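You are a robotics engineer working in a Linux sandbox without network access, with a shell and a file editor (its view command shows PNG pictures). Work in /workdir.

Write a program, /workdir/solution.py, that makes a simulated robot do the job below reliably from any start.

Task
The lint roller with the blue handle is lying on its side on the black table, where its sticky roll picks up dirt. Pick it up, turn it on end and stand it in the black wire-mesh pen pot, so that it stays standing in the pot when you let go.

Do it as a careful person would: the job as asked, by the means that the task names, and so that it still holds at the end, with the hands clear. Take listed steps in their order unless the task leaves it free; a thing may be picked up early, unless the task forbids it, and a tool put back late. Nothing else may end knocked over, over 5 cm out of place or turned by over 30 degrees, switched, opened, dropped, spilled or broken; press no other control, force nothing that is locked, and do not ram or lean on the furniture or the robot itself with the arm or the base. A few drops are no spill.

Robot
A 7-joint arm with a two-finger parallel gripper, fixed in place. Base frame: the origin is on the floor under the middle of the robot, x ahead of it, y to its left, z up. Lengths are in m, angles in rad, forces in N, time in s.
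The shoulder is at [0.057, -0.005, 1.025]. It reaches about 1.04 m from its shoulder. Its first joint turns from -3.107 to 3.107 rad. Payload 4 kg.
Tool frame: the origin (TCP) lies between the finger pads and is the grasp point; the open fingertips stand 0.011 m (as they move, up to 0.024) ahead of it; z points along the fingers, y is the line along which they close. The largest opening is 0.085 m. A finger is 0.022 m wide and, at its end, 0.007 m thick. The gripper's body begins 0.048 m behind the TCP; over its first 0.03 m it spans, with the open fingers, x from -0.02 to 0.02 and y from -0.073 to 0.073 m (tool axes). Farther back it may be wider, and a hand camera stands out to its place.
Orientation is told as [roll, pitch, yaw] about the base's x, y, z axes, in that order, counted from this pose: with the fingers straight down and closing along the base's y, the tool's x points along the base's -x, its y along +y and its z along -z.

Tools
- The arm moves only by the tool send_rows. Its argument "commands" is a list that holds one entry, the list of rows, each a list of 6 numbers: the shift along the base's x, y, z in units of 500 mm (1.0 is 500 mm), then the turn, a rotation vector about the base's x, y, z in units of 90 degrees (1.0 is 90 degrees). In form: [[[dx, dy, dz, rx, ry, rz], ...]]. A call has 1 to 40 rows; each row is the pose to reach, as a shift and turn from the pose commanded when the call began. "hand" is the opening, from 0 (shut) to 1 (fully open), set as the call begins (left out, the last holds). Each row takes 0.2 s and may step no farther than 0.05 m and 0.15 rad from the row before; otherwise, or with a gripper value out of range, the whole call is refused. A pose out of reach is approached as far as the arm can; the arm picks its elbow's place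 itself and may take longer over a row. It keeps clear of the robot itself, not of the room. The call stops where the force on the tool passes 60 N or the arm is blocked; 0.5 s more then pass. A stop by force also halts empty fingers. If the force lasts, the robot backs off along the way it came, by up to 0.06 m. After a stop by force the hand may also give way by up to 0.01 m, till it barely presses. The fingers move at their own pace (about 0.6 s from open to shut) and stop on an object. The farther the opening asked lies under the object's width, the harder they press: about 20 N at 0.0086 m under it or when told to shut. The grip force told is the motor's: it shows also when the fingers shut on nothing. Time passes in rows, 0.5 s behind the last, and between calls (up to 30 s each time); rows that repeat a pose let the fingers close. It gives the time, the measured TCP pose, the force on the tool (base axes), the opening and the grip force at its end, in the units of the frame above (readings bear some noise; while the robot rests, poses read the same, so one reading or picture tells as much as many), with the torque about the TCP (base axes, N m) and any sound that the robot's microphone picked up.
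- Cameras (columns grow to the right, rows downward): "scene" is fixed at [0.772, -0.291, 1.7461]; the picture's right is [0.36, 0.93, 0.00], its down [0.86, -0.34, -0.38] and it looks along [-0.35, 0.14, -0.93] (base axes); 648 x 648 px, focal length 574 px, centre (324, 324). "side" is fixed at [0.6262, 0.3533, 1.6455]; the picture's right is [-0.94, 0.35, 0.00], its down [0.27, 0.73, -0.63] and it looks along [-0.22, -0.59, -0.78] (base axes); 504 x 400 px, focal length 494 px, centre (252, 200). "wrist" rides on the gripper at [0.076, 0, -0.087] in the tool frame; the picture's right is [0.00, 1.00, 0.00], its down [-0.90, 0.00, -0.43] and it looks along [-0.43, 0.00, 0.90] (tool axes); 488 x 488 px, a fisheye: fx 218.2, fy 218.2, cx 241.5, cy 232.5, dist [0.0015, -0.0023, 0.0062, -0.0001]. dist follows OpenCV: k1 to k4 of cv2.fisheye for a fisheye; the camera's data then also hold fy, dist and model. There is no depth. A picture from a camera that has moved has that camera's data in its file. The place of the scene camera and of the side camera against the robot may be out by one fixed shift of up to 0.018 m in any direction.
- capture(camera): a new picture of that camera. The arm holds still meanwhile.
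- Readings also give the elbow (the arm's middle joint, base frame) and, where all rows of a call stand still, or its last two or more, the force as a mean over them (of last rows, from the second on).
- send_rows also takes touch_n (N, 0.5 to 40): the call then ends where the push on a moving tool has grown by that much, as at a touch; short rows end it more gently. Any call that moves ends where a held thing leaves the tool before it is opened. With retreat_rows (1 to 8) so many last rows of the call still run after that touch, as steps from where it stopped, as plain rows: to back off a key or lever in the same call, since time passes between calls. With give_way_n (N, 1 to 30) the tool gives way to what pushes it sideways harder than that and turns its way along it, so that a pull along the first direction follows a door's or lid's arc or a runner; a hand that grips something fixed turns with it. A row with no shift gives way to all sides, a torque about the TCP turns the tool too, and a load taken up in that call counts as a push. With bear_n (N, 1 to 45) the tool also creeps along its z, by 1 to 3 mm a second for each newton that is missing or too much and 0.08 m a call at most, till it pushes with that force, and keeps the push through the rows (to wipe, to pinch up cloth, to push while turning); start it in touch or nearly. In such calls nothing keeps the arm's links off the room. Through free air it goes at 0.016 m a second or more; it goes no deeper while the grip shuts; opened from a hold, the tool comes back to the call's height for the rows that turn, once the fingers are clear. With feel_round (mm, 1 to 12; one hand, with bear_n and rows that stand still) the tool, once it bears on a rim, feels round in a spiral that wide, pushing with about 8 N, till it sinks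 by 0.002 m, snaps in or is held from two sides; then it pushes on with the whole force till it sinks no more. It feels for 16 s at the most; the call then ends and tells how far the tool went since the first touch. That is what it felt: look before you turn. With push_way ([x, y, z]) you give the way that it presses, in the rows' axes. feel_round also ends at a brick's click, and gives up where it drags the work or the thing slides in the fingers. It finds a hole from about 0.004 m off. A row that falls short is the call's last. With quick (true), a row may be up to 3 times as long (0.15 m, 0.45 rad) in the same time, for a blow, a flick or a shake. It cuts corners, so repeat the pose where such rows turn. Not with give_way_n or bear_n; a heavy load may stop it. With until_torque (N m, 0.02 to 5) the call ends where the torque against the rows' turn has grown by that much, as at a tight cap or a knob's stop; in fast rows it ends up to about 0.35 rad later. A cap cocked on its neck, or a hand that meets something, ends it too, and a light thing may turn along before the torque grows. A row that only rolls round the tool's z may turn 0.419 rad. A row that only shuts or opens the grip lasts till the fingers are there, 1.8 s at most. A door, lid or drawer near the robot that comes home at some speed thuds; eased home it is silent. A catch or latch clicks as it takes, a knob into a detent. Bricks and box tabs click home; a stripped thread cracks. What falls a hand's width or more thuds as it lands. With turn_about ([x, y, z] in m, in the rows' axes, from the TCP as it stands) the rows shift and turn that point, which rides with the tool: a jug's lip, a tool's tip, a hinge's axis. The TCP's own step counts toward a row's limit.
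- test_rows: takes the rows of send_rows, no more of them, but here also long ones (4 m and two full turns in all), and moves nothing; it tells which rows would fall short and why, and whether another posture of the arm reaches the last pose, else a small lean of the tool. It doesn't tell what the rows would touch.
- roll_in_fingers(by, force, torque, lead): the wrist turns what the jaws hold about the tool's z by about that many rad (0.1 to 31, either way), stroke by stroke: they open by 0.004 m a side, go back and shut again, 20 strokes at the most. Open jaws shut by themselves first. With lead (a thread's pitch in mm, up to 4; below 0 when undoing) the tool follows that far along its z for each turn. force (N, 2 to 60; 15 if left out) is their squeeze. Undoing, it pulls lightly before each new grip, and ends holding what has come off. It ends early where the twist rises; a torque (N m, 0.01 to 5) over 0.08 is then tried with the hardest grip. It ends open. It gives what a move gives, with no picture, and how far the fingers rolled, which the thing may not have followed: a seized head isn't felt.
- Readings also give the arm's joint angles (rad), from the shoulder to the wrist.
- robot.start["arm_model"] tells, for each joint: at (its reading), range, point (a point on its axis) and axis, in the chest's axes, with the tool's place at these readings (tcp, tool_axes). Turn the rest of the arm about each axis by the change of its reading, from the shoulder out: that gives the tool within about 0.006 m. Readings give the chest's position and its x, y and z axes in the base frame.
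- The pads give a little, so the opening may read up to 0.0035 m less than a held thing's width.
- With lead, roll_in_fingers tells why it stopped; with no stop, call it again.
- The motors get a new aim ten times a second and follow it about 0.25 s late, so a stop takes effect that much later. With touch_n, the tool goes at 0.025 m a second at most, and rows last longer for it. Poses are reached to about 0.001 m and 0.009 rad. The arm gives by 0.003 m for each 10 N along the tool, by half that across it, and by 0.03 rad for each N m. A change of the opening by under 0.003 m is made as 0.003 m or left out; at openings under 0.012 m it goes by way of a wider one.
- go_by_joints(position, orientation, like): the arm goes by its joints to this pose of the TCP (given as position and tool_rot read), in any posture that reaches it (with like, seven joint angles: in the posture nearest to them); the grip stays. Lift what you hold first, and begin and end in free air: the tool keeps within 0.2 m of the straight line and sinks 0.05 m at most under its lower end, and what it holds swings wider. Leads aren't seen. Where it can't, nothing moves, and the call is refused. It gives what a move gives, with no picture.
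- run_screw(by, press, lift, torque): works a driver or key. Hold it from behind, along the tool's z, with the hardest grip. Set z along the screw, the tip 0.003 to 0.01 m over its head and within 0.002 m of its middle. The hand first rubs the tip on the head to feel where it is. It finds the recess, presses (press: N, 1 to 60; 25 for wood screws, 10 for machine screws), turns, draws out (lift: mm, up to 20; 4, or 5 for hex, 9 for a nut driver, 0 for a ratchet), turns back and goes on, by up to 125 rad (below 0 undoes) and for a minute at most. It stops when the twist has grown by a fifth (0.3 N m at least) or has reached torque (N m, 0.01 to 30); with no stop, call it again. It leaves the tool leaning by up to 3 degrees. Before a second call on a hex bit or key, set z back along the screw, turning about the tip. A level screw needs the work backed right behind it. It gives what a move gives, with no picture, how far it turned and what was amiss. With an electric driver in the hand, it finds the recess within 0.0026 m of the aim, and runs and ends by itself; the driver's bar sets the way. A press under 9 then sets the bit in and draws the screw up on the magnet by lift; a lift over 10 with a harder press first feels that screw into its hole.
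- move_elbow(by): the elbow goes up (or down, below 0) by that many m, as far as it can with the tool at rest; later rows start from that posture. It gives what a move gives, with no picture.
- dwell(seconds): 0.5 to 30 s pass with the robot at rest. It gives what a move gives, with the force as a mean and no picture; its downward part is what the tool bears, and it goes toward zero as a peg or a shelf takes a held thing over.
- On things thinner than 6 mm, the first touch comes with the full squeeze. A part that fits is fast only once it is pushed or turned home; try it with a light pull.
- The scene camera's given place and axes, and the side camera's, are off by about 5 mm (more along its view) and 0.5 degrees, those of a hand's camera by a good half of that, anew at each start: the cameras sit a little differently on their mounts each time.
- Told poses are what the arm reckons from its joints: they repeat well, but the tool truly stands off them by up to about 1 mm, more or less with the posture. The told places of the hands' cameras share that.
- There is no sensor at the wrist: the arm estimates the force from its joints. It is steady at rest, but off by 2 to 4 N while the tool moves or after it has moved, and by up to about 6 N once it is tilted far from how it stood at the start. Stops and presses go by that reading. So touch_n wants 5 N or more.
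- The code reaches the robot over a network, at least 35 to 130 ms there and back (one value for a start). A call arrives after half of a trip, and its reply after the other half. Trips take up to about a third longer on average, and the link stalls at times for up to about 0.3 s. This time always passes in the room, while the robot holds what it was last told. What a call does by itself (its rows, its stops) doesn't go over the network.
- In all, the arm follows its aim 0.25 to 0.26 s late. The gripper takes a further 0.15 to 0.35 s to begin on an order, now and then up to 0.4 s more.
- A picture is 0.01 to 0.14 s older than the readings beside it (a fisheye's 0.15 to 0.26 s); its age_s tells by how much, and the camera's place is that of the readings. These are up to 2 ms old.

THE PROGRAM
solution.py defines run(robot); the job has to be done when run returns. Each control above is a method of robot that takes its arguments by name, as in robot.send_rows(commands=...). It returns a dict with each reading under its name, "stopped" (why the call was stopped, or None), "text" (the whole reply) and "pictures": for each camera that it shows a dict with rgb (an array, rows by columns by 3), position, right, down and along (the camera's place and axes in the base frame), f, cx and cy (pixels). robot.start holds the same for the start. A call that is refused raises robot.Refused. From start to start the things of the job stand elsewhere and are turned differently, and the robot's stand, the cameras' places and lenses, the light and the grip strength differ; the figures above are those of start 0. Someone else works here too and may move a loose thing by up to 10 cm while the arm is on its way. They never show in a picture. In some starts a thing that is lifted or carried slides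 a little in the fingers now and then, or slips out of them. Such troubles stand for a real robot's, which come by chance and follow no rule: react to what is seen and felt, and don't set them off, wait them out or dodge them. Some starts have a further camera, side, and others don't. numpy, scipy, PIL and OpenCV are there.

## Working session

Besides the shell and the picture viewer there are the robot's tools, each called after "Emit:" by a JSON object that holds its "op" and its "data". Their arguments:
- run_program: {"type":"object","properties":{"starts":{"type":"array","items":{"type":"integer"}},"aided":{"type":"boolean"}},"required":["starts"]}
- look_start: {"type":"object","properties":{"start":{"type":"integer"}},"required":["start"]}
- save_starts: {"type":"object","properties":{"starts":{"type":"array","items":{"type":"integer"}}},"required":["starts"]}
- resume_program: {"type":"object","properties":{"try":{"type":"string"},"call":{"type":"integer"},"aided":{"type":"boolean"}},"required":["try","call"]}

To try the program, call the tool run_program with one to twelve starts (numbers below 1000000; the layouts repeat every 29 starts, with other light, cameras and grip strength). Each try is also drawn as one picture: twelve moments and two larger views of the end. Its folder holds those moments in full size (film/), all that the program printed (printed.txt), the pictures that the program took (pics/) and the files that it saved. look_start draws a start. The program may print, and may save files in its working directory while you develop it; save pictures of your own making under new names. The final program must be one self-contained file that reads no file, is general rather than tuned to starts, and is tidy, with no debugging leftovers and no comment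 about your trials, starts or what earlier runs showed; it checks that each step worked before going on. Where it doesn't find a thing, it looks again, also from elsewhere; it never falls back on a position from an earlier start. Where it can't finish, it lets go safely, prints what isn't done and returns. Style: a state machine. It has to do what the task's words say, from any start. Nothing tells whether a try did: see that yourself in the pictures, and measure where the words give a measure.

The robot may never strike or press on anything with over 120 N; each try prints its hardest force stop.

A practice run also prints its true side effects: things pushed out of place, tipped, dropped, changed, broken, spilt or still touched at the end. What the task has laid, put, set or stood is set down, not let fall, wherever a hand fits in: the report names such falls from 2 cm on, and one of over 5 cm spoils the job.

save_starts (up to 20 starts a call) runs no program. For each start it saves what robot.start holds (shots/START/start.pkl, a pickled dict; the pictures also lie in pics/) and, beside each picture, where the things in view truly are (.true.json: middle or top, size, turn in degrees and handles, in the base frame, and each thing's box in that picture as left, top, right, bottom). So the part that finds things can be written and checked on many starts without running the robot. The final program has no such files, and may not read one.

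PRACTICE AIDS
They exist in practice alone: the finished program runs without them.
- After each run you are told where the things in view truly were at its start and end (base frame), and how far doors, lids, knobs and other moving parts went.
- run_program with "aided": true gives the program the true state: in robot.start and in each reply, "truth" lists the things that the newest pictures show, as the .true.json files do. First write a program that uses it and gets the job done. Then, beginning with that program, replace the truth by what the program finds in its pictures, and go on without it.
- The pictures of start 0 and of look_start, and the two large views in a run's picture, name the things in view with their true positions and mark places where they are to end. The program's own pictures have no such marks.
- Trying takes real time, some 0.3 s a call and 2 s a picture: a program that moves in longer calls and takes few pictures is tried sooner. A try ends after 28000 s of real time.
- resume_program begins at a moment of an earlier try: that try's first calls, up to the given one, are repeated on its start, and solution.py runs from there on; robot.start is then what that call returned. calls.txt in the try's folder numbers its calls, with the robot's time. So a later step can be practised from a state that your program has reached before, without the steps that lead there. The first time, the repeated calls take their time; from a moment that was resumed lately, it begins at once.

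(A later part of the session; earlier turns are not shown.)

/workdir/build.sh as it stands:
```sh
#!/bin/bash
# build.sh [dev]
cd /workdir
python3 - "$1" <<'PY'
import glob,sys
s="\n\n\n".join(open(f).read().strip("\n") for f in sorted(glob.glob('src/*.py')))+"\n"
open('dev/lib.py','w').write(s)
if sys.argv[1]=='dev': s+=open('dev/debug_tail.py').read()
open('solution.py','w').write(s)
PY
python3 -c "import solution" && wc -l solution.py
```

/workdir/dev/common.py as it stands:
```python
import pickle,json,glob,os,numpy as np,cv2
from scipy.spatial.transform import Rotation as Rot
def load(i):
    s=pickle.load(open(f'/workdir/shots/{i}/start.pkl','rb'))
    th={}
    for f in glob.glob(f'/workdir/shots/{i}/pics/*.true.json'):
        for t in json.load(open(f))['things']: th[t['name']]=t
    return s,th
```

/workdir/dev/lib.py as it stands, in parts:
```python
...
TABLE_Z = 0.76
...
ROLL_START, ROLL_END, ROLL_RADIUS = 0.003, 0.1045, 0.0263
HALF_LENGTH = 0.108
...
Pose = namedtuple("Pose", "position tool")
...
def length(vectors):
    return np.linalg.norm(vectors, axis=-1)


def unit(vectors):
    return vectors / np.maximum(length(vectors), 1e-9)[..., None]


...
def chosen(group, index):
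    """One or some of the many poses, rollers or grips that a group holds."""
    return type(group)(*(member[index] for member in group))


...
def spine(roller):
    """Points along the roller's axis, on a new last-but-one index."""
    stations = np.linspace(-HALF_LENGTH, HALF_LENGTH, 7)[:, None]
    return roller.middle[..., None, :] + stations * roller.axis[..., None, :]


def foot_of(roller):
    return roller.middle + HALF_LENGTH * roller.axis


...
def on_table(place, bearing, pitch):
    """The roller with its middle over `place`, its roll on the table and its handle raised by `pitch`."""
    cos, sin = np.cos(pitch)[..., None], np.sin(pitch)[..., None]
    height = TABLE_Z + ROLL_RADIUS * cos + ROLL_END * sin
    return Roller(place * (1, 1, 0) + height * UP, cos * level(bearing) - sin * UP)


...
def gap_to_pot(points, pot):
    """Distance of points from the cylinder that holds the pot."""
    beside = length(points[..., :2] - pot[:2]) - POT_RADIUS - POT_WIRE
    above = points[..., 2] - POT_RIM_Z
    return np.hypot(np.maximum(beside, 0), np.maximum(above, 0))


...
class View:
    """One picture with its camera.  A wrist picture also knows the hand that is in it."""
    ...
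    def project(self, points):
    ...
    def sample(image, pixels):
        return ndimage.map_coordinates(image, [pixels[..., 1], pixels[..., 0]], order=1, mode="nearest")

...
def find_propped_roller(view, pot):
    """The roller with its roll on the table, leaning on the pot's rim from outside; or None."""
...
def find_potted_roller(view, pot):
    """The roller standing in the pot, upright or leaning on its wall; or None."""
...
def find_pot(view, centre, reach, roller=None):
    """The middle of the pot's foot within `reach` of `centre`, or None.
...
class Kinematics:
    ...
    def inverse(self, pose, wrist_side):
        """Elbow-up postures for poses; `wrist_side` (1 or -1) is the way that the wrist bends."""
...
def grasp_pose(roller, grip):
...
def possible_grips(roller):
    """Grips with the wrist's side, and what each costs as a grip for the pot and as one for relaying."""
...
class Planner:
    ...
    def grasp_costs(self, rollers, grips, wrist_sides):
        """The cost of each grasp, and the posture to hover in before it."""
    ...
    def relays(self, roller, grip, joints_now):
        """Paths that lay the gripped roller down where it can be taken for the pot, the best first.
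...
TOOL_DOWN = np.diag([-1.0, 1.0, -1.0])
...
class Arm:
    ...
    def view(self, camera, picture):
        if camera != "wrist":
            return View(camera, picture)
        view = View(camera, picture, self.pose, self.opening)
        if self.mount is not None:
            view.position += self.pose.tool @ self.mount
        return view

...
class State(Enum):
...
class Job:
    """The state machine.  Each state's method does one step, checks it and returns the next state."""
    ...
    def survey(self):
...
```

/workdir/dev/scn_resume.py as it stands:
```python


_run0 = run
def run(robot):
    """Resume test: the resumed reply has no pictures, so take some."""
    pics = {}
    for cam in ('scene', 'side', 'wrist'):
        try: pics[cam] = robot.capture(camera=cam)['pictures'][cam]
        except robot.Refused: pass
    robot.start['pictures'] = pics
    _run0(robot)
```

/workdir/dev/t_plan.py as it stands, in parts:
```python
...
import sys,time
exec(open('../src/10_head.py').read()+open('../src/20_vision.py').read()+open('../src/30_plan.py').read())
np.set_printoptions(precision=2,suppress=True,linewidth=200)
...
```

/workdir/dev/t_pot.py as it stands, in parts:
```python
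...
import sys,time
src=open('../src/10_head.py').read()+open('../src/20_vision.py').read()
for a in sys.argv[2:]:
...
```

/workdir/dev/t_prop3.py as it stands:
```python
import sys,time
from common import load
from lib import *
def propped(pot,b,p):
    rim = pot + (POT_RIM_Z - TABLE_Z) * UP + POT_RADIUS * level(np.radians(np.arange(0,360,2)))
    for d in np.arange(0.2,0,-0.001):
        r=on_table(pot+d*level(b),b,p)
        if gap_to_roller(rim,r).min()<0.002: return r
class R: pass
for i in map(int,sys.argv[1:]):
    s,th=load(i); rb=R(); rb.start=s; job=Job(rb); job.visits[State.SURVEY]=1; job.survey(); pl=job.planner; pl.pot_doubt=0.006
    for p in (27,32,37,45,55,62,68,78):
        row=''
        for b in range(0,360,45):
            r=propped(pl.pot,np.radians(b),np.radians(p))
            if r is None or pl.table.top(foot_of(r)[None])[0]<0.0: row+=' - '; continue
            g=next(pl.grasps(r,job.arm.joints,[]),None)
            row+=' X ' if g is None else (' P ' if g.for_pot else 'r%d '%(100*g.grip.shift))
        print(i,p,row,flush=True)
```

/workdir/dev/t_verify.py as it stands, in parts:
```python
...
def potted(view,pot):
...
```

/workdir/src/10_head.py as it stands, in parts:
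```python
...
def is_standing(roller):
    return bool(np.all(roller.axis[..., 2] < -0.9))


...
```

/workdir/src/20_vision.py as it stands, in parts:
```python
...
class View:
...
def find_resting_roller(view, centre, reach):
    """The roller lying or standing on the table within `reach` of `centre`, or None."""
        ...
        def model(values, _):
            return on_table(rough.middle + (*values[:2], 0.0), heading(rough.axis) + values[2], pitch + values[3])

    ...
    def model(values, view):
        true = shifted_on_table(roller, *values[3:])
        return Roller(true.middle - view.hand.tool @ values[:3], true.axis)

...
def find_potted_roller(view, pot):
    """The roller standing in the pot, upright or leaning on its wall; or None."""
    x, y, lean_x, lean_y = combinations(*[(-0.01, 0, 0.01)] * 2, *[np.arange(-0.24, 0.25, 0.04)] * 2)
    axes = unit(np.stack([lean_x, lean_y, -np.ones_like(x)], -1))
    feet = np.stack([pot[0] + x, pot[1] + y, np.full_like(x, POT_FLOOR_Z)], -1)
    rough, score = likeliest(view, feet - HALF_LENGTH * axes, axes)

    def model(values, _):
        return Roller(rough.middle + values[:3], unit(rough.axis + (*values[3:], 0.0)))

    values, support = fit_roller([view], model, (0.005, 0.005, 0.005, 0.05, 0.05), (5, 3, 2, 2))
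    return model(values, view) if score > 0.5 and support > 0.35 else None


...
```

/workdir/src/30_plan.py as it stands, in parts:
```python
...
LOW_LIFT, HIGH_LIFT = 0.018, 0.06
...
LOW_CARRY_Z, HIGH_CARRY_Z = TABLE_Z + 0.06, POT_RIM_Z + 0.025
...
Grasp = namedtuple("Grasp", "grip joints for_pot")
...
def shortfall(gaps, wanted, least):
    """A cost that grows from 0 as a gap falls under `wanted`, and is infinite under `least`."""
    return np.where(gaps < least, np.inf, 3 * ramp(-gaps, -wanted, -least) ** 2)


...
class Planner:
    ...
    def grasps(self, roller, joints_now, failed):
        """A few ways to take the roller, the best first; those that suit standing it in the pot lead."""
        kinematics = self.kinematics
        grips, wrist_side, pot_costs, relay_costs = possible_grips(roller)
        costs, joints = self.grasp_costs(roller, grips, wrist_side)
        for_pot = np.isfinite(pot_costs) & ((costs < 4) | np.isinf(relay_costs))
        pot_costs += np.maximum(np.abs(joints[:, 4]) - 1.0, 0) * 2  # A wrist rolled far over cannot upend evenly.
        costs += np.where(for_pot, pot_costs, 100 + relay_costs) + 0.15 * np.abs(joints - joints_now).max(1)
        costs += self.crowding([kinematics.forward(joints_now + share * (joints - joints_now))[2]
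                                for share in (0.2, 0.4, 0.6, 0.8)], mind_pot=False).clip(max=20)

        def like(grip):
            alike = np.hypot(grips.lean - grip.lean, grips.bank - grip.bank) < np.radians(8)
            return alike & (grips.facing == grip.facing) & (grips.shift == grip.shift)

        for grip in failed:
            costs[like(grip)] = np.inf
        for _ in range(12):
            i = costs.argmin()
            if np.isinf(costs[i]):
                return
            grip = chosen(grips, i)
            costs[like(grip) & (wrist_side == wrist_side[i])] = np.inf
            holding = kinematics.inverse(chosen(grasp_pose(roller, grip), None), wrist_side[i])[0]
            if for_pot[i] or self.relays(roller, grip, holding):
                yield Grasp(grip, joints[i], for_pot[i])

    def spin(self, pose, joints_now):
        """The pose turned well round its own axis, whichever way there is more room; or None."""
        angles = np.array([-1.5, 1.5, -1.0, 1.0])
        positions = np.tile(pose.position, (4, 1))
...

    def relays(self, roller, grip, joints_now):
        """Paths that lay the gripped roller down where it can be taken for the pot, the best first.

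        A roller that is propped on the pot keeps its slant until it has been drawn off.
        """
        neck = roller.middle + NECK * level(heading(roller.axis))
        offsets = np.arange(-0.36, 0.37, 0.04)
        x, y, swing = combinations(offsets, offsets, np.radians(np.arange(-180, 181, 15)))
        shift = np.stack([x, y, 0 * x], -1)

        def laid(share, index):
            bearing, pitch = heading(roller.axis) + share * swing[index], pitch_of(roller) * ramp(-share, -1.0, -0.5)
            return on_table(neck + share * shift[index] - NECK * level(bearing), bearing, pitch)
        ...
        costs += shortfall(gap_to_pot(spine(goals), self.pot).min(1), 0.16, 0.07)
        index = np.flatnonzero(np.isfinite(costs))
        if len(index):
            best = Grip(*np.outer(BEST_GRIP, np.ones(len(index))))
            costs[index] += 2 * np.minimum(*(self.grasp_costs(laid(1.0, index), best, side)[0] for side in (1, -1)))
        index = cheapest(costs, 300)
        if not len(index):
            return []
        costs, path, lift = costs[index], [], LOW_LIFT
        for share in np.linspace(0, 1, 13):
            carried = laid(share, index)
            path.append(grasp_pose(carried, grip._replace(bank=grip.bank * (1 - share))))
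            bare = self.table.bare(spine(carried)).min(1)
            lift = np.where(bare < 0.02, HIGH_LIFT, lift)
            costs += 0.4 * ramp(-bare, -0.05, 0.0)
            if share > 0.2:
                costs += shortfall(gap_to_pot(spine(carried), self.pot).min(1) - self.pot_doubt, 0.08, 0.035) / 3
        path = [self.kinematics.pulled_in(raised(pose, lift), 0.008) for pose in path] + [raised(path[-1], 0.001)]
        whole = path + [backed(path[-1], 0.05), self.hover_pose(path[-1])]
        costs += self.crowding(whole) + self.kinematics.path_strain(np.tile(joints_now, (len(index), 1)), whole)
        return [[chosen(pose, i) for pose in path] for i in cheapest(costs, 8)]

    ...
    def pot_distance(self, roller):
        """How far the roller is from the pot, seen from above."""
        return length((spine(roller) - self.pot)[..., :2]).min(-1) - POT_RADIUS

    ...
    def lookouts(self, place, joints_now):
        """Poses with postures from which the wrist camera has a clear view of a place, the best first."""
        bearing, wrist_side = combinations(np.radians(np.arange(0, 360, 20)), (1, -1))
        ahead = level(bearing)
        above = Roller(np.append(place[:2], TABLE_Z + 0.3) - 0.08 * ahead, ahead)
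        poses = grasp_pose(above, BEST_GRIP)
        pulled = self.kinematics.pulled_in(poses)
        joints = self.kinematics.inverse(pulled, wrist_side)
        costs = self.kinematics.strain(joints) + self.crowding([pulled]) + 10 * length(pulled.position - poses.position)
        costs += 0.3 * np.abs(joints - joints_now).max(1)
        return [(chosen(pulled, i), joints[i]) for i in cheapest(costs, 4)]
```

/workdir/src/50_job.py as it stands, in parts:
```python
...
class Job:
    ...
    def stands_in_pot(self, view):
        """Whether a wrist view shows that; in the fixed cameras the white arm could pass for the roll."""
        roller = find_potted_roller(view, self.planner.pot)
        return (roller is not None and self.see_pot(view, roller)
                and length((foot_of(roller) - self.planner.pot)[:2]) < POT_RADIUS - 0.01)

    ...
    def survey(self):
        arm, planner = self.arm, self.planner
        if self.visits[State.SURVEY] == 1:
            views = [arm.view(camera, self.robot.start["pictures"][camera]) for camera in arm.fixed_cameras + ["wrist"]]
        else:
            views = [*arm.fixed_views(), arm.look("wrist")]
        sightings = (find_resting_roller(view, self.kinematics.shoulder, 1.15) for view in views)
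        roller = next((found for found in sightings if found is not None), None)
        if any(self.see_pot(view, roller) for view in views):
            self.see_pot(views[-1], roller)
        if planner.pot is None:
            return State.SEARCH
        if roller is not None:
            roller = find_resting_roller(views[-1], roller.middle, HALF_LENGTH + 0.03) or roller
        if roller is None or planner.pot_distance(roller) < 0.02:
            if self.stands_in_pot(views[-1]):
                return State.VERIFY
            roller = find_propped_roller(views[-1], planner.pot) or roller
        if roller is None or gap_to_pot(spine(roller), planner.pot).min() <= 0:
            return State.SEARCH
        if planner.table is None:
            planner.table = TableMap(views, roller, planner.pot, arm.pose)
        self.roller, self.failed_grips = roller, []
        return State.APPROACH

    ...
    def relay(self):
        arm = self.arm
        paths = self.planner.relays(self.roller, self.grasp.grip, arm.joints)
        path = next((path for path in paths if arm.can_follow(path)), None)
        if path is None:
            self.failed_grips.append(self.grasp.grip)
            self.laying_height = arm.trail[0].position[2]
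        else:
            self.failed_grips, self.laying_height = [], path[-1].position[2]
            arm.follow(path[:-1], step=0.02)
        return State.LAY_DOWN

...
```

View /workdir/runs/035_start7/film.png

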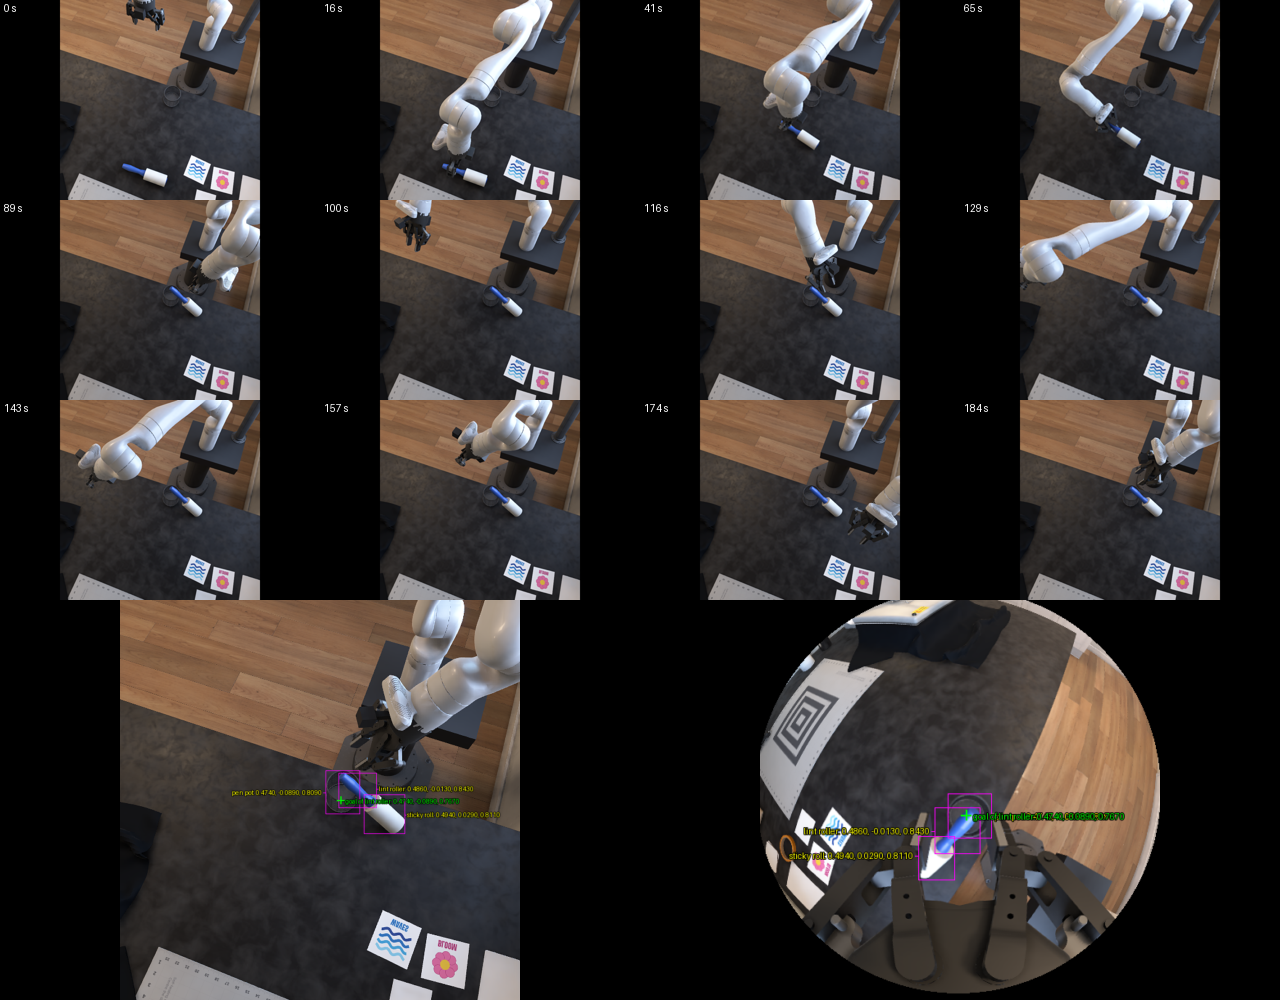

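```bash
cd /workdir/dev && cat > t_near.py <<'E'
import sys,time
from common import load
from lib import *
np.set_printoptions(precision=3,suppress=True,linewidth=200)
class R: pass
s,th=load(2); rb=R(); rb.start=s; job=Job(rb); job.visits[State.SURVEY]=1; job.survey(); pl=job.planner; pl.pot_doubt=0.006
pl.pot=np.array([.618,.094,.76]); r=on_table(np.array([.59,.178,0]),np.radians(171),0.0)
grips,ws,pc,rc=possible_grips(r); costs,j=pl.grasp_costs(r,grips,ws)
tot=costs+rc; ok=np.flatnonzero(np.isfinite(tot)); print(len(ok),'feasible grasps')
for i in ok[np.argsort(tot[ok])][:25]:
    g=chosen(grips,i); h=pl.kinematics.inverse(chosen(grasp_pose(r,g),None),ws[i])[0]
    print(np.degrees(g[:2]).round(),g.facing,g.shift,ws[i],costs[i].round(2),rc[i].round(2),len(pl.relays(r,g,h)))
E
python3 t_near.py
cat > t_verify2.py <<'E'
from t_verify import *
np.set_printoptions(precision=3,suppress=True,linewidth=200)
rows=[]
for f in sorted(glob.glob('../runs/0*/log.pkl')):
    if int(f.split('/')[2][:3])<14: continue
    for e in pickle.load(open(f,'rb')):
        if len(e)!=6: break
        st,cam,p,last,truth,ex=e
        if cam!='wrist' or st!='VERIFY': continue
        hand=Pose(np.array(last['position']),Rotation.from_euler('xyz',last['tool_rot']).as_matrix()@TOOL_DOWN)
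        v=View(cam,p,hand,last['grip_width'])
        if ex['mount'] is not None: v.position+=hand.tool@ex['mount']
        r=find_potted_roller(v,ex['pot']); pot=r and find_pot(v,ex['pot'],.15,r)
        if pot is None: print(f,'not seen',r,np.round(potted(v,ex['pot']),2)); continue
        sw=unit(np.cross(r.axis, r.middle - v.position)); stn,sd=np.meshgrid(np.linspace(0.015, 0.085, 71), np.linspace(-0.5, 0.5, 7) * ROLL_RADIUS)
        sh=np.log(v.sample(v.grey,v.project(r.middle+stn[...,None]*r.axis+sd[...,None]*sw))+10)
        row=(length((r.middle-pot)[:2]),length((foot_of(r)-pot)[:2]),np.abs(sh-ndimage.uniform_filter1d(sh,21,axis=1)).mean(),length(unit(r.middle-v.position)[:2]),find_propped_roller(v,pot) is not None,*potted(v,ex['pot'])[:2])
        if '035' in f: print(f,np.round(row,3))
        else: rows.append(row)
a=np.array(rows,float); print(len(a)); print(np.percentile(a,[0,2,10,50,90,98,100],axis=0))
E
python3 t_verify2.py
```

```text
74 feasible grasps
[-15.  40.] -1.0 0.0 -1.0 5.87 3.32 0
[-15.  40.] 1.0 0.0 -1.0 5.87 3.32 0
[-15.  40.] -1.0 0.0 1.0 5.87 3.32 0
[-15.  40.] 1.0 0.0 1.0 5.87 3.32 0
[-15.  25.] 1.0 0.06 1.0 3.33 11.27 0
[-15.  25.] 1.0 0.06 -1.0 3.33 11.27 0
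[-20.  30.] 1.0 0.06 -1.0 2.7 12.15 0
[-20.  30.] 1.0 0.06 1.0 2.7 12.15 0
[-15.  30.] 1.0 0.06 -1.0 3.32 11.62 0
[-15.  30.] 1.0 0.06 1.0 3.32 11.62 0
[-15.  30.] -1.0 0.06 -1.0 3.33 11.62 0
[-15.  30.] -1.0 0.06 1.0 3.33 11.62 0
[-15.  25.] -1.0 0.06 1.0 3.71 11.27 0
[-15.  25.] -1.0 0.06 -1.0 3.71 11.27 0
[-20.  30.] -1.0 0.06 1.0 3.05 12.15 0
[-20.  30.] -1.0 0.06 -1.0 3.05 12.15 0
[-10.  25.] -1.0 0.06 1.0 4.22 11.09 0
[-10.  25.] 1.0 0.06 1.0 4.22 11.09 0
[-10.  25.] -1.0 0.06 -1.0 4.3 11.09 0
[-10.  25.] 1.0 0.06 -1.0 4.3 11.09 0
[-20.  35.] -1.0 0.06 -1.0 3.01 12.5 0
[-20.  35.] -1.0 0.06 1.0 3.01 12.5 0
[-20.  35.] 1.0 0.06 1.0 3.01 12.5 0
[-20.  35.] 1.0 0.06 -1.0 3.01 12.5 0
[-25.  30.] -1.0 0.06 1.0 2.73 12.83 0
../runs/035_start7/log.pkl not seen None [0.54 0.34 1.   0.  ]
../runs/035_start7/log.pkl [0.034 0.018 0.004 0.057 1.    0.526 0.376]
104
[[0.    0.    0.033 0.556 0.    0.662 0.462]
 [0.    0.    0.063 0.628 0.    0.675 0.516]
 [0.001 0.001 0.113 0.816 0.    0.7   0.804]
 [0.003 0.004 0.138 0.832 0.    0.882 0.923]
 [0.008 0.019 0.17  0.88  0.    0.974 0.974]
 [0.028 0.023 0.188 0.909 0.    0.998 0.983]
 [0.035 0.024 0.206 0.916 1.    1.    0.991]]
```

```bash
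cd /workdir && python3 - <<'E'
def edit(p,*pairs):
    s=open(p).read()
    for old,new in pairs:
        assert s.count(old)==1,(p,old,s.count(old))
        s=s.replace(old,new)
    open(p,'w').write(s)
edit('src/20_vision.py',
('''    """The roller standing in the pot, upright or leaning on its wall; or None."""
''','''    """The roller standing in the pot, upright or leaning on its wall; or None.  Only a slanting view can tell."""
'''),
('''    return model(values, view) if score > 0.5 and support > 0.35 else None
''','''    slanting = length(unit(rough.middle - view.position)[:2]) > 0.45
    return model(values, view) if slanting and score > 0.55 and support > 0.4 else None
'''))
edit('src/30_plan.py',
('''        for _ in range(12):
            i = costs.argmin()
            if np.isinf(costs[i]):
                return
''','''        last_resorts = []
        for _ in range(12):
            i = costs.argmin()
            if np.isinf(costs[i]):
                break
'''),
('''                yield Grasp(grip, joints[i], for_pot[i])
''','''                yield Grasp(grip, joints[i], for_pot[i])
            elif self.relays(roller, grip, holding, over_pot=True):
                last_resorts.append(Grasp(grip, joints[i], False))
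        yield from last_resorts
'''),
('def relays(self, roller, grip, joints_now):','def relays(self, roller, grip, joints_now, over_pot=False):'),
('''        A roller that is propped on the pot keeps its slant until it has been drawn off.
''','''        They keep low and pass round the pot, unless `over_pot` lifts them clear of it.
        A roller that is propped on the pot keeps its slant until it has been drawn off.
'''),
('''        costs, path, lift = costs[index], [], LOW_LIFT
''','''        costs, path, lift = costs[index], [], HIGH_CARRY_Z - TABLE_Z if over_pot else LOW_LIFT
'''),
('lift = np.where(bare < 0.02, HIGH_LIFT, lift)','lift = np.maximum(lift, HIGH_LIFT * (bare < 0.02))'),
('''                costs += shortfall(gap_to_pot(spine(carried), self.pot).min(1) - self.pot_doubt, 0.08, 0.035) / 3
''','''                nearness = shortfall(gap_to_pot(spine(carried), self.pot).min(1) - self.pot_doubt, 0.08, 0.035) / 3
                costs += nearness.clip(max=1) if over_pot else nearness
'''),
('TABLE_Z + 0.3) - 0.08 * ahead','TABLE_Z + 0.3) - 0.18 * ahead'))
edit('src/50_job.py',
('''        if roller is not None:
            roller = find_resting_roller(views[-1], roller.middle, HALF_LENGTH + 0.03) or roller
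        if roller is None or planner.pot_distance(roller) < 0.02:
            if self.stands_in_pot(views[-1]):
                return State.VERIFY
            roller = find_propped_roller(views[-1], planner.pot) or roller
''','''        if self.stands_in_pot(views[-1]):
            return State.VERIFY
        if roller is not None:
            roller = find_resting_roller(views[-1], roller.middle, HALF_LENGTH + 0.03) or roller
        roller = find_propped_roller(views[-1], planner.pot) or roller
'''),
('''        paths = self.planner.relays(self.roller, self.grasp.grip, arm.joints)
''','''        paths = (path for over_pot in (False, True)
                 for path in self.planner.relays(self.roller, self.grasp.grip, arm.joints, over_pot))
'''))
E
./build.sh dev; cd dev; sed -i 's/len(pl.relays(r,g,h)))/len(pl.relays(r,g,h)),len(pl.relays(r,g,h,True)))/; s/\[:25\]/[:8]/' t_near.py; python3 t_near.py; (timeout 500 python3 t_prop3.py 25 > /tmp/a.txt & timeout 500 python3 t_prop3.py 2 > /tmp/b.txt; wait); cat /tmp/a.txt /tmp/b.txt
```

```text
1573 solution.py
74 feasible grasps
[-15.  40.] -1.0 0.0 -1.0 5.87 3.32 0 8
[-15.  40.] 1.0 0.0 -1.0 5.87 3.32 0 8
[-15.  40.] -1.0 0.0 1.0 5.87 3.32 0 8
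[-15.  40.] 1.0 0.0 1.0 5.87 3.32 0 8
[-15.  25.] 1.0 0.06 1.0 3.33 11.27 0 8
[-15.  25.] 1.0 0.06 -1.0 3.33 11.27 0 8
[-20.  30.] 1.0 0.06 -1.0 2.7 12.15 0 8
[-20.  30.] 1.0 0.06 1.0 2.7 12.15 0 8
25 27  P  P  P  P  P  P  P  P 
25 32  P  P  P  P  P  P  P  P 
25 37 r6 r6 r6 r6 r6 r6 r6 r6 
25 45 r3 r3 r3 r3 r3 r3 r3 r3 
25 55 r0 r0  P  P  P  P  P  P 
25 62  X  X  P  P  P  P  P  P 
25 68  P  P  P  P  P  P  P  P 
25 78  P  P  P  P  P  P  P  P 
2 27  P  P  P  P  P  P  P  P 
2 32  P  P  P  P  P  P  P  P 
2 37 r6 r6 r6 r6 r6 r6 r6 r6 
2 45 r3 r3 r3 r3 r3 r3 r3 r3 
2 55  X r0  P  P  P  P  P  P 
2 62  X  X  P  P  P  P  P r0 
2 68  P  P  P  P  P  P  P  P 
2 78  P  P  P  P  P  P  P  P 
```

```bash
cd /workdir && sed -i 's/roller.axis\[..., 2\] < -0.9/roller.axis[..., 2] < -0.8/' src/10_head.py && grep -n "is_standing" src/*.py && ./build.sh dev && cd dev && sed -i 's/for p in (27,32,37,45,55,62,68,78)/for p in (50,52.5,55,62)/' t_prop3.py && (timeout 500 python3 t_prop3.py 25 > /tmp/a.txt & timeout 500 python3 t_prop3.py 2 > /tmp/b.txt; wait); cat /tmp/a.txt /tmp/b.txt; cd .. && cat dev/scn_prop.py >> solution.py && echo "_PITCH = 37" >> solution.py
```

```text
src/10_head.py:127:def is_standing(roller):
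src/30_plan.py:140:    if is_standing(roller):
src/30_plan.py:153:    if is_standing(roller):
1573 solution.py
25 50 r3 r3 r3 r3 r3 r3 r3 r3 
25 52.5 r3 r3 r3 r3 r3 r3 r3 r3 
25 55  X  X  X  X  X  X  X  X 
25 62  X  P  P  P  P  P  P  P 
2 50  X r3 r3 r3 r3 r3 r3 r3 
2 52.5  X r3 r3 r3 r3 r3 r3 r3 
2 55  X  X  X  X  X  X  X  X 
2 62  X  P  P  P  P  P  P  P 
```

Emit:
{"op": "run_program", "data": {"starts": [7,2,25], "aided": true}}

```text
start 7: the program ran to its end; ended at 191 s after 108 calls; force stops 0; side effects: none; picture: runs/036_start7/film.png
truly, at the start (base frame, m): lint roller middle [0.865, -0.084, 0.786], turned 91.0 degrees; pen pot middle [0.475, -0.084, 0.809], turned -131.0 degrees
truly, at the end (base frame, m): lint roller middle [0.475, -0.086, 0.872], turned -35.0 degrees; pen pot middle [0.475, -0.089, 0.809], turned -131.0 degrees; sticky roll middle [0.475, -0.086, 0.818], turned to 86.7 degrees (shut 0.0, open 360.0); wave transfer middle [0.765, 0.145, 0.76], its own corners [[0.72, 0.199, 0.76], [0.711, 0.1, 0.76], [0.81, 0.091, 0.76], [0.819, 0.19, 0.76]], 100% lying open
truly, parts that move: sticky roll turns from 0 (shut) to 360 (open) degrees: 0 at the start, -5 to 86.7 on the way, 86.7 at the end
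staged pitch 37.0 bearing 440.0
Done: the lint roller stands in the pen pot.
surv appr insp insp appr insp take rela lay_ appr insp take lift upen reco surv appr insp take rela lay_ appr insp appr insp take lift upen carr alig alig lowe seat rele sear surv veri t 190.8

start 2: the program ran to its end; ended at 184 s after 105 calls; force stops 0; side effects: none; picture: runs/036_start2/film.png
truly, at the start (base frame, m): lint roller middle [0.796, -0.168, 0.786], turned 126.0 degrees; pen pot middle [0.614, 0.098, 0.809], turned -71.0 degrees
truly, at the end (base frame, m): lint roller middle [0.619, 0.096, 0.872], turned 68.0 degrees; pen pot middle [0.618, 0.095, 0.809], turned -71.0 degrees; sticky roll middle [0.619, 0.096, 0.818], turned to -223.4 degrees (shut 0.0, open 360.0); wave transfer middle [0.765, 0.145, 0.76], its own corners [[0.72, 0.199, 0.76], [0.711, 0.099, 0.76], [0.81, 0.091, 0.76], [0.819, 0.19, 0.76]], 100% lying open
truly, parts that move: sticky roll turns from 0 (shut) to 360 (open) degrees: 0 at the start, -223.6 to 1.5 on the way, -223.4 at the end
staged pitch 37.0 bearing 510.0
Done: the lint roller stands in the pen pot.
surv appr insp insp take rela lay_ appr insp take lift upen reco surv appr insp take rela lay_ appr insp take lift upen carr alig alig lowe seat rele sear surv veri t 184.1

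start 25: the program ran to its end; ended at 190 s after 90 calls; force stops 0; side effects: none; picture: runs/036_start25/film.png
truly, at the start (base frame, m): lint roller middle [0.739, 0.043, 0.786], turned 97.0 degrees; pen pot middle [0.51, 0.135, 0.809], turned -152.0 degrees
truly, at the end (base frame, m): lint roller middle [0.51, 0.132, 0.872], turned -28.0 degrees; pen pot middle [0.511, 0.129, 0.809], turned -151.0 degrees; sticky roll middle [0.51, 0.132, 0.818], turned to 114.8 degrees (shut 0.0, open 360.0)
truly, parts that move: sticky roll turns from 0 (shut) to 360 (open) degrees: 0 at the start, -6.3 to 115.4 on the way, 114.8 at the end
staged pitch 37.0 bearing 451.0
Done: the lint roller stands in the pen pot.
surv appr insp insp take lift upen reco surv appr insp take rela lay_ appr insp take lift upen carr alig alig lowe seat rele sear surv veri t 189.6
```

```bash
cd /workdir && sed -i 's/roller.axis\[..., 2\] < -0.8))/roller.axis[..., 2] < -0.87))/' src/10_head.py && grep -n -A1 "def is_standing" src/10_head.py && ./build.sh dev && cd dev && sed -i 's/for p in (50,52.5,55,62)/for p in (55,59.5,61.5,66)/' t_prop3.py && (timeout 500 python3 t_prop3.py 25 > /tmp/a.txt & timeout 500 python3 t_prop3.py 2 > /tmp/b.txt; wait); cat /tmp/a.txt /tmp/b.txt; cd .. && for s in 7 2 25; do echo "== $s"; awk '/^RECOVER/{p=1} p' runs/036_start$s/trace.txt | cut -c1-170 | sed -n '6,32p'; done; cat dev/scn_prop.py >> solution.py && echo "_PITCH = 70" >> solution.py
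```

```text
127:def is_standing(roller):
128-    return bool(np.all(roller.axis[..., 2] < -0.87))
1573 solution.py
25 55 r0 r0  P  P  P  P  P  P 
25 59.5  X r0  P  P  P  P  P  P 
25 61.5  X  X  P  P  P  P  P  P 
25 66  P  P  P  P  P  P  P  P 
2 55  X r0  P  P  P  P  P  P 
2 59.5  X  X  P  P  P  P  P r0 
2 61.5  X  X  P  P  P  P  P  X 
2 66  P  P  P  P  P  P  P  P 
== 7
SURVEY 
      find_resting_roller scene [ 0.407 -0.013  0.786] [0.61  0.792 0.   ] ERR [-19.5   6.    0.3] ax 0.3
      find_pot scene ok score 0.74 at [ 0.453 -0.085] ERR [-22.    4.3]
      find_pot wrist ok score 0.60 at [ 0.474 -0.091] ERR [-1.  -2.2]
      find_potted_roller wrist None
      find_resting_roller wrist [ 0.427 -0.017  0.786] [0.61  0.793 0.   ] ERR [0.7 2.5 0.3] ax 0.2
      find_propped_roller wrist None
APPROACH 
   #51 go_by_joints  {} t 93.7 p [0.37  0.032 0.965] F [-0.1, 1.3, 0.0] w 0.0418 0.0 q [ 0.75  0.23 -0.06  2.22  0.82  1.12  2.62]  
INSPECT 
      find_propped_roller wrist None
      find_resting_roller wrist [ 0.424 -0.018  0.786] [0.611 0.792 0.   ] ERR [-2.2  1.5  0.3] ax 0.3
      find_pot wrist ok score 0.56 at [ 0.476 -0.091] ERR [ 1.  -1.7]
TAKE lean -15 bank -40 face -1 pot 0
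   #54 send_rows 5 {'hand': 0.49411764705882355} t 95.5 p [0.37  0.032 0.965] F [-0.1, 1.3, 0.0] w 0.0418 0.0 q [ 0.75  0.23 -0.06  2.22  0.82  1.12  2.62]  
   #55 send_rows 8 {} t 97.7 p [ 0.385 -0.001  0.834] F [1.6, 0.1, 0.7] w 0.0418 0.0 q [0.73 0.59 0.08 2.39 1.23 0.74 2.12]  
      find_propped_roller wrist None
      find_resting_roller wrist [ 0.425 -0.018  0.786] [0.609 0.793 0.   ] ERR [-0.6  0.7  0.3] ax 0.2
      find_pot wrist ok score 0.33 at [ 0.484 -0.094] ERR [ 8.5 -4.7]
   #57 send_rows 12 {'touch_n': 8} t 100.9 p [ 0.402 -0.027  0.801] F [0.6, 2.4, 0.0] w 0.0418 0.1 q [0.68 0.7  0.16 2.41 1.48 0.64 1.93]  
   #58 send_rows 5 {'hand': 0.0} t 103.0 p [ 0.402 -0.028  0.801] F [0.6, 2.5, 0.1] w 0.0223 27.1 q [0.68 0.71 0.16 2.41 1.48 0.64 1.93]  
      find_held_roller station -22.4 lean -166.2 side -0.1 off 20.1 ERRfoot [ 0.6  0.5 -2.1] ax 1.0
RELAY 
   #61 send_rows 22 {} t 108.7 p [0.486 0.074 0.857] F [-0.6, -0.9, -1.0] w 0.0223 27.4 q [0.34 0.77 0.   1.45 0.24 1.32 2.6 ]  
   #62 send_rows 22 {} t 113.7 p [0.569 0.2   0.85 ] F [0.5, -0.6, -0.4] w 0.0223 26.9 q [ 0.26  0.77  0.05  1.4  -0.34  1.03  1.93]  
LAY_DOWN 
   #63 send_rows 22 {'touch_n': 6} t 117.9 p [0.569 0.199 0.806] F [-2.5, -0.9, 1.7] w 0.0223 26.9 q [ 0.26  0.83  0.05  1.44 -0.37  0.94  1.97] stopped in row 18: the fo
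== 2
SURVEY 
      find_resting_roller scene [0.607 0.245 0.786] [-0.982  0.188  0.   ] ERR [ 5.9 -1.5  0.3] ax 0.1
      find_pot scene ok score 0.74 at [0.625 0.093] ERR [ 7.4 -1.9]
      find_pot wrist ok score 0.62 at [0.621 0.094] ERR [ 2.9 -1.4]
      find_potted_roller wrist None
      find_resting_roller wrist [0.601 0.248 0.786] [-0.982  0.191  0.   ] ERR [-0.1  1.7  0.3] ax 0.0
      find_propped_roller wrist None
APPROACH 
   #50 go_by_joints  {} t 99.0 p [0.628 0.242 0.978] F [0.6, -0.9, 0.5] w 0.0422 0.0 q [0.4  0.81 0.   0.84 0.   1.49 2.55]  
INSPECT 
      find_propped_roller wrist None
      find_resting_roller wrist [0.601 0.247 0.786] [-0.981  0.195  0.   ] ERR [-0.1  0.6  0.3] ax 0.2
      find_pot wrist ok score 0.62 at [0.619 0.091] ERR [ 1.4 -3.9]
TAKE lean 0 bank 0 face 1 pot 0
   #53 send_rows 5 {'hand': 0.49411764705882355} t 101.0 p [0.627 0.242 0.979] F [0.5, -0.9, 0.3] w 0.0422 0.0 q [0.4  0.81 0.   0.85 0.   1.49 2.55]  
   #54 send_rows 8 {} t 103.2 p [0.627 0.242 0.832] F [1.9, -1.7, 0.2] w 0.0422 0.1 q [ 0.4   0.92  0.    1.11 -0.01  1.11  2.56]  
      find_propped_roller wrist None
      find_resting_roller wrist [0.601 0.246 0.786] [-0.981  0.195  0.   ] ERR [-0.2 -0.2  0.3] ax 0.3
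      find_pot wrist None score 0.26 at [0.62 0.08] ERR [  1.9 -15.4]
      find_pot scene ok score 0.76 at [0.625 0.093] ERR [ 6.9 -1.9]
   #57 send_rows 11 {'touch_n': 8} t 106.3 p [0.628 0.24  0.789] F [-0.8, 0.1, -1.0] w 0.0422 0.0 q [0.4  0.98 0.   1.14 0.   1.03 2.54]  
   #58 send_rows 5 {'hand': 0.0} t 108.3 p [0.628 0.24  0.789] F [-0.9, 0.2, -0.9] w 0.0215 43.6 q [0.4  0.97 0.   1.14 0.   1.03 2.54]  
      find_held_roller station -28.4 lean -0.0 side -0.2 off -0.1 ERRfoot [-1.1 -0.6  2.7] ax 0.2
RELAY 
   #61 send_rows 27 {} t 115.0 p [0.467 0.241 0.849] F [-0.6, -0.2, -1.5] w 0.0211 43.4 q [ 0.75  0.62  0.33  1.71 -0.25  0.85  1.33]  
LAY_DOWN 
   #62 send_rows 22 {'touch_n': 6} t 120.0 p [0.467 0.241 0.789] F [0.7, 0.3, -0.8] w 0.0211 44.1 q [ 0.73  0.72  0.3   1.76 -0.31  0.71  1.38]  
== 25
SURVEY 
      find_resting_roller scene [0.465 0.193 0.786] [0.345 0.939 0.   ] ERR [ 9.4 -3.7  0.3] ax 0.3
      find_pot scene ok score 0.85 at [0.521 0.125] ERR [ 9.5 -4. ]
      find_pot wrist ok score 0.62 at [0.51  0.126] ERR [-1. -3.]
      find_potted_roller wrist None
      find_resting_roller wrist [0.455 0.198 0.786] [0.345 0.939 0.   ] ERR [-0.7  0.7  0.3] ax 0.3
      find_propped_roller wrist None
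APPROACH 
   #33 go_by_joints  {} t 77.4 p [0.37  0.212 0.962] F [0.6, 0.9, -2.0] w 0.042 0.0 q [ 1.21  0.32 -0.01  2.13  0.94  1.05  2.47]  
INSPECT 
      find_propped_roller wrist None
      find_resting_roller wrist [0.454 0.197 0.786] [0.343 0.939 0.   ] ERR [-1.7  0.   0.3] ax 0.2
      find_pot wrist ok score 0.51 at [0.514 0.127] ERR [ 2.5 -1.5]
TAKE lean -5 bank -45 face -1 pot 0
   #36 send_rows 5 {'hand': 0.49411764705882355} t 79.3 p [0.37  0.212 0.962] F [0.6, 0.9, -2.0] w 0.042 0.0 q [ 1.21  0.32 -0.01  2.13  0.94  1.05  2.46]  
   #37 send_rows 8 {} t 81.4 p [0.404 0.193 0.832] F [0.1, 3.1, -0.4] w 0.042 0.1 q [1.16 0.66 0.08 2.26 1.33 0.77 1.99]  
      find_propped_roller wrist None
      find_resting_roller wrist [0.456 0.197 0.786] [0.341 0.94  0.   ] ERR [0.3 0.4 0.3] ax 0.0
      find_pot wrist None score 0.20 at [0.526 0.123] ERR [14.5 -5.5]
      find_pot scene ok score 0.85 at [0.521 0.125] ERR [ 9.5 -4. ]
   #40 send_rows 12 {'touch_n': 8} t 84.8 p [0.434 0.178 0.801] F [0.9, 1.8, -0.3] w 0.042 0.1 q [1.1  0.76 0.13 2.26 1.53 0.7  1.84]  
   #41 send_rows 5 {'hand': 0.0} t 86.8 p [0.434 0.179 0.801] F [2.0, 2.4, -1.1] w 0.0221 24.9 q [1.09 0.76 0.13 2.26 1.53 0.7  1.84]  
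      find_held_roller station -25.3 lean -174.9 side 0.3 off 18.7 ERRfoot [-1.2  0.7  2.4] ax 0.4
RELAY 
   #44 send_rows 33 {} t 94.9 p [0.502 0.017 0.92 ] F [-0.8, 1.8, -2.5] w 0.0221 24.6 q [0.41 0.62 0.21 1.52 0.25 1.28 2.63]  
   #45 send_rows 33 {} t 102.0 p [ 0.567 -0.188  0.912] F [0.8, 1.1, -2.0] w 0.0221 24.9 q [-0.13  0.69  0.48  1.37 -0.41  1.18  1.91]  
LAY_DOWN 
```

Emit:
{"op": "run_program", "data": {"starts": [7,25], "aided": true}}

```text
start 7: the program ran to its end; ended at 138 s after 89 calls; force stops 0; side effects: none; picture: runs/037_start7/film.png
truly, at the start (base frame, m): lint roller middle [0.865, -0.084, 0.786], turned 91.0 degrees; pen pot middle [0.475, -0.084, 0.809], turned -131.0 degrees
truly, at the end (base frame, m): lint roller middle [0.475, -0.087, 0.872], turned -72.0 degrees; pen pot middle [0.475, -0.084, 0.809], turned -131.0 degrees; sticky roll middle [0.475, -0.087, 0.818], turned to -5.0 degrees (shut 0.0, open 360.0)
truly, parts that move: sticky roll turns from 0 (shut) to 360 (open) degrees: 0 at the start, -8.3 to 0 on the way, -5 at the end
staged pitch 70.0 bearing 348.0
Done: the lint roller stands in the pen pot.
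surv appr insp insp appr insp take rela lay_ appr insp take lift upen reco surv appr insp take lift upen carr alig lowe seat rele sear surv veri t 137.6

start 25: the program ran to its end; ended at 155 s after 85 calls; force stops 0; side effects: none; picture: runs/037_start25/film.png
truly, at the start (base frame, m): lint roller middle [0.739, 0.043, 0.786], turned 97.0 degrees; pen pot middle [0.51, 0.135, 0.809], turned -152.0 degrees
truly, at the end (base frame, m): lint roller middle [0.509, 0.134, 0.872], turned -93.0 degrees; pen pot middle [0.511, 0.133, 0.809], turned -152.0 degrees; sticky roll middle [0.509, 0.134, 0.818], turned to -10.9 degrees (shut 0.0, open 360.0)
truly, parts that move: sticky roll turns from 0 (shut) to 360 (open) degrees: 0 at the start, -13.4 to 0.8 on the way, -10.9 at the end
staged pitch 70.0 bearing 474.0
Done: the lint roller stands in the pen pot.
surv appr insp insp take lift upen reco surv appr insp take rela lay_ appr insp take lift upen carr alig alig lowe seat rele sear surv veri t 155.3
```

```bash
cd /workdir && for s in 7 25; do echo "== $s"; awk '/^RECOVER/{p=1} p' runs/037_start$s/trace.txt | cut -c1-170 | sed -n '6,34p'; done; cat dev/scn_prop.py | sed -n 15,24p
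```

```text
== 7
SURVEY 
      find_resting_roller scene [ 0.548 -0.103  0.868] [ 0.  0. -1.] ERR [-20.6   4.7  -0. ] ax 0.0
      find_pot scene ok score 0.70 at [ 0.453 -0.079] ERR [-22.    5.3]
      find_pot wrist None score 0.15 at [ 0.574 -0.222] ERR [  98.5 -137.7]
      find_potted_roller wrist None
      find_resting_roller wrist [ 0.57  -0.109  0.868] [ 0.  0. -1.] ERR [ 1.  -0.9 -0. ] ax 0.0
      find_propped_roller wrist None
APPROACH 
   #54 go_by_joints  {} t 91.3 p [ 0.541 -0.029  1.048] F [1.0, -0.7, -0.2] w 0.0415 0.0 q [ 0.48  0.46 -0.01  1.71  0.99  1.34  1.  ]  
INSPECT 
      find_propped_roller wrist None
      find_resting_roller wrist [ 0.568 -0.11   0.868] [ 0.  0. -1.] ERR [-1.2 -1.6 -0. ] ax 0.0
      find_pot wrist ok score 0.61 at [ 0.473 -0.088] ERR [-2.  -4.2]
TAKE lean 35 bank 290 face 1 pot 1
   #57 send_rows 5 {'hand': 0.49411764705882355} t 93.4 p [ 0.541 -0.029  1.047] F [1.1, -0.8, -0.3] w 0.0415 0.0 q [ 0.48  0.46 -0.01  1.71  0.99  1.34  1.  ]  
   #58 send_rows 8 {} t 95.6 p [ 0.554 -0.072  0.926] F [0.5, 0.8, -0.1] w 0.0415 0.1 q [0.42 0.66 0.04 1.86 1.13 1.09 0.73]  
      find_propped_roller wrist None
      find_resting_roller wrist [ 0.568 -0.111  0.868] [ 0.  0. -1.] ERR [-0.6 -3.1 -0. ] ax 0.0
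      find_pot wrist None score 0.27 at [ 0.472 -0.091] ERR [-3.5 -6.7]
      find_pot scene ok score 0.52 at [ 0.454 -0.079] ERR [-21.5   4.8]
   #61 send_rows 12 {'touch_n': 8} t 99.0 p [ 0.567 -0.108  0.9  ] F [2.7, 0.8, -0.8] w 0.0415 0.2 q [0.35 0.71 0.08 1.88 1.23 0.99 0.68]  
   #62 send_rows 5 {'hand': 0.0} t 100.9 p [ 0.567 -0.108  0.9  ] F [2.6, 1.1, -0.9] w 0.0217 26.8 q [0.35 0.71 0.08 1.88 1.23 0.99 0.68]  
      find_held_roller station -31.3 lean 34.4 side 0.3 off -3.1 ERRfoot [-0.3 -1.8  0.8] ax 0.7
LIFT 
   #64 send_rows 9 {} t 103.7 p [ 0.567 -0.108  1.023] F [0.6, 2.2, -3.3] w 0.0217 25.8 q [0.33 0.48 0.04 1.77 1.08 1.15 1.02]  
      find_held_roller station -31.4 lean 34.6 side 0.3 off -2.6 ERRfoot [ 0.3 -1.3  0.8] ax 0.5
      find_pot wrist ok score 0.51 at [ 0.474 -0.088] ERR [-1.  -3.7]
UPEND 
   #67 send_rows 8 {} t 106.6 p [ 0.631 -0.119  1.022] F [0.0, -0.3, -1.1] w 0.0217 26.2 q [0.28 0.6  0.05 1.56 1.07 1.15 1.13]  
== 25
SURVEY 
      find_resting_roller scene [0.605 0.183 0.786] [-0.931  0.365  0.   ] ERR [10.2 -4.   0.3] ax 0.3
      find_pot scene ok score 0.87 at [0.52  0.129] ERR [ 9.  -3.5]
      find_pot wrist ok score 0.61 at [0.51  0.132] ERR [-1. -1.]
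      find_potted_roller wrist None
      find_resting_roller wrist [0.592 0.187 0.786] [-0.933  0.361  0.   ] ERR [-3.3  0.3  0.3] ax 0.0
      find_propped_roller wrist None
APPROACH 
   #32 go_by_joints  {} t 74.0 p [0.626 0.175 0.978] F [0.3, -0.3, -1.5] w 0.042 0.0 q [ 0.26  0.8  -0.03  0.87 -0.03  1.54  2.5 ]  
INSPECT 
      find_propped_roller wrist None
      find_resting_roller wrist [0.594 0.186 0.786] [-0.932  0.363  0.   ] ERR [-0.9 -0.5  0.3] ax 0.1
      find_pot wrist ok score 0.64 at [0.508 0.13 ] ERR [-3.  -2.5]
TAKE lean 5 bank 0 face 1 pot 0
   #35 send_rows 5 {'hand': 0.49411764705882355} t 75.9 p [0.626 0.174 0.978] F [0.5, 0.7, -1.7] w 0.042 0.0 q [ 0.26  0.8  -0.03  0.87 -0.03  1.54  2.5 ]  
   #36 send_rows 8 {} t 78.1 p [0.624 0.175 0.834] F [0.7, 1.4, -0.2] w 0.042 0.1 q [ 0.24  0.91 -0.06  1.13 -0.01  1.17  2.49]  
      find_propped_roller wrist None
      find_resting_roller wrist [0.594 0.187 0.786] [-0.932  0.363  0.   ] ERR [-1.   0.4  0.3] ax 0.1
      find_pot wrist ok score 0.32 at [0.509 0.125] ERR [-2.  -7.5]
   #38 send_rows 12 {'touch_n': 8} t 81.3 p [0.62  0.178 0.788] F [-0.5, 2.2, -1.2] w 0.042 0.1 q [ 0.26  0.96 -0.04  1.19 -0.02  1.06  2.5 ]  
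   #39 send_rows 5 {'hand': 0.0} t 83.2 p [0.62  0.178 0.788] F [-0.6, 2.2, -1.1] w 0.0221 25.1 q [ 0.26  0.96 -0.04  1.19 -0.02  1.06  2.5 ]  
      find_held_roller station -26.7 lean 4.5 side -0.2 off -1.6 ERRfoot [-0.6  0.1  1.8] ax 0.4
RELAY 
   #42 send_rows 21 {} t 88.7 p [0.659 0.177 0.806] F [-0.3, 1.7, -2.9] w 0.0221 24.8 q [ 0.32  0.96  0.18  1.12 -0.27  1.08  1.64]  
LAY_DOWN 
   #43 send_rows 8 {'touch_n': 6} t 90.8 p [0.659 0.177 0.79 ] F [0.8, -0.1, -2.3] w 0.0221 24.7 q [ 0.32  0.98  0.17  1.13 -0.27  1.04  1.64]  
   #44 send_rows 5 {'hand': 0.49411764705882355} t 92.8 p [0.659 0.177 0.79 ] F [1.0, -0.3, -1.2] w 0.042 0.1 q [ 0.32  0.98  0.17  1.13 -0.27  1.04  1.64]  
   #45 send_rows 7 {} t 94.7 p [0.66  0.172 0.84 ] F [-0.7, 1.0, -1.2] w 0.042 0.0 q [ 0.31  0.92  0.17  1.09 -0.25  1.14  1.63]  
   #46 send_rows 10 {} t 97.3 p [0.661 0.163 1.028] F [0.0, 1.3, -0.2] w 0.0415 0.0 q [ 0.28  0.81  0.19  0.69 -0.23  1.64  1.56]  
            if pl.table.bare(foot[None])[0] < 0.04: continue
            p0 = max(p + 0.04, np.radians(48)); ax = on_table(foot, b, p0).axis
            target = on_table(foot - HALF_LENGTH * ax, b, p0)
            pose = grasp_pose(target, BEST_GRIP)
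            path = [raised(pose, 0.13), raised(pose, 0.004)]
            if arm.can_follow(path): break
        print('staged pitch', np.degrees(p).round(), 'bearing', np.degrees(b).round())
        arm.follow(path[:1]); arm.follow(path[1:], step=0.01)
        arm.set_hand(GRASP_OPENING)
        return State.RECOVER
```

```bash
cd /workdir && sed -n 44,52p runs/035_start7/calls.txt; ./build.sh dev && cat dev/scn_resume.py >> solution.py
```

```text
44 75.5 s send_rows
45 79.0 s send_rows
46 80.9 s send_rows
47 82.5 s send_rows
48 84.2 s send_rows
49 87.0 s send_rows
50 89.0 s dwell
51 89.0 s capture
52 89.1 s capture
1573 solution.py
```

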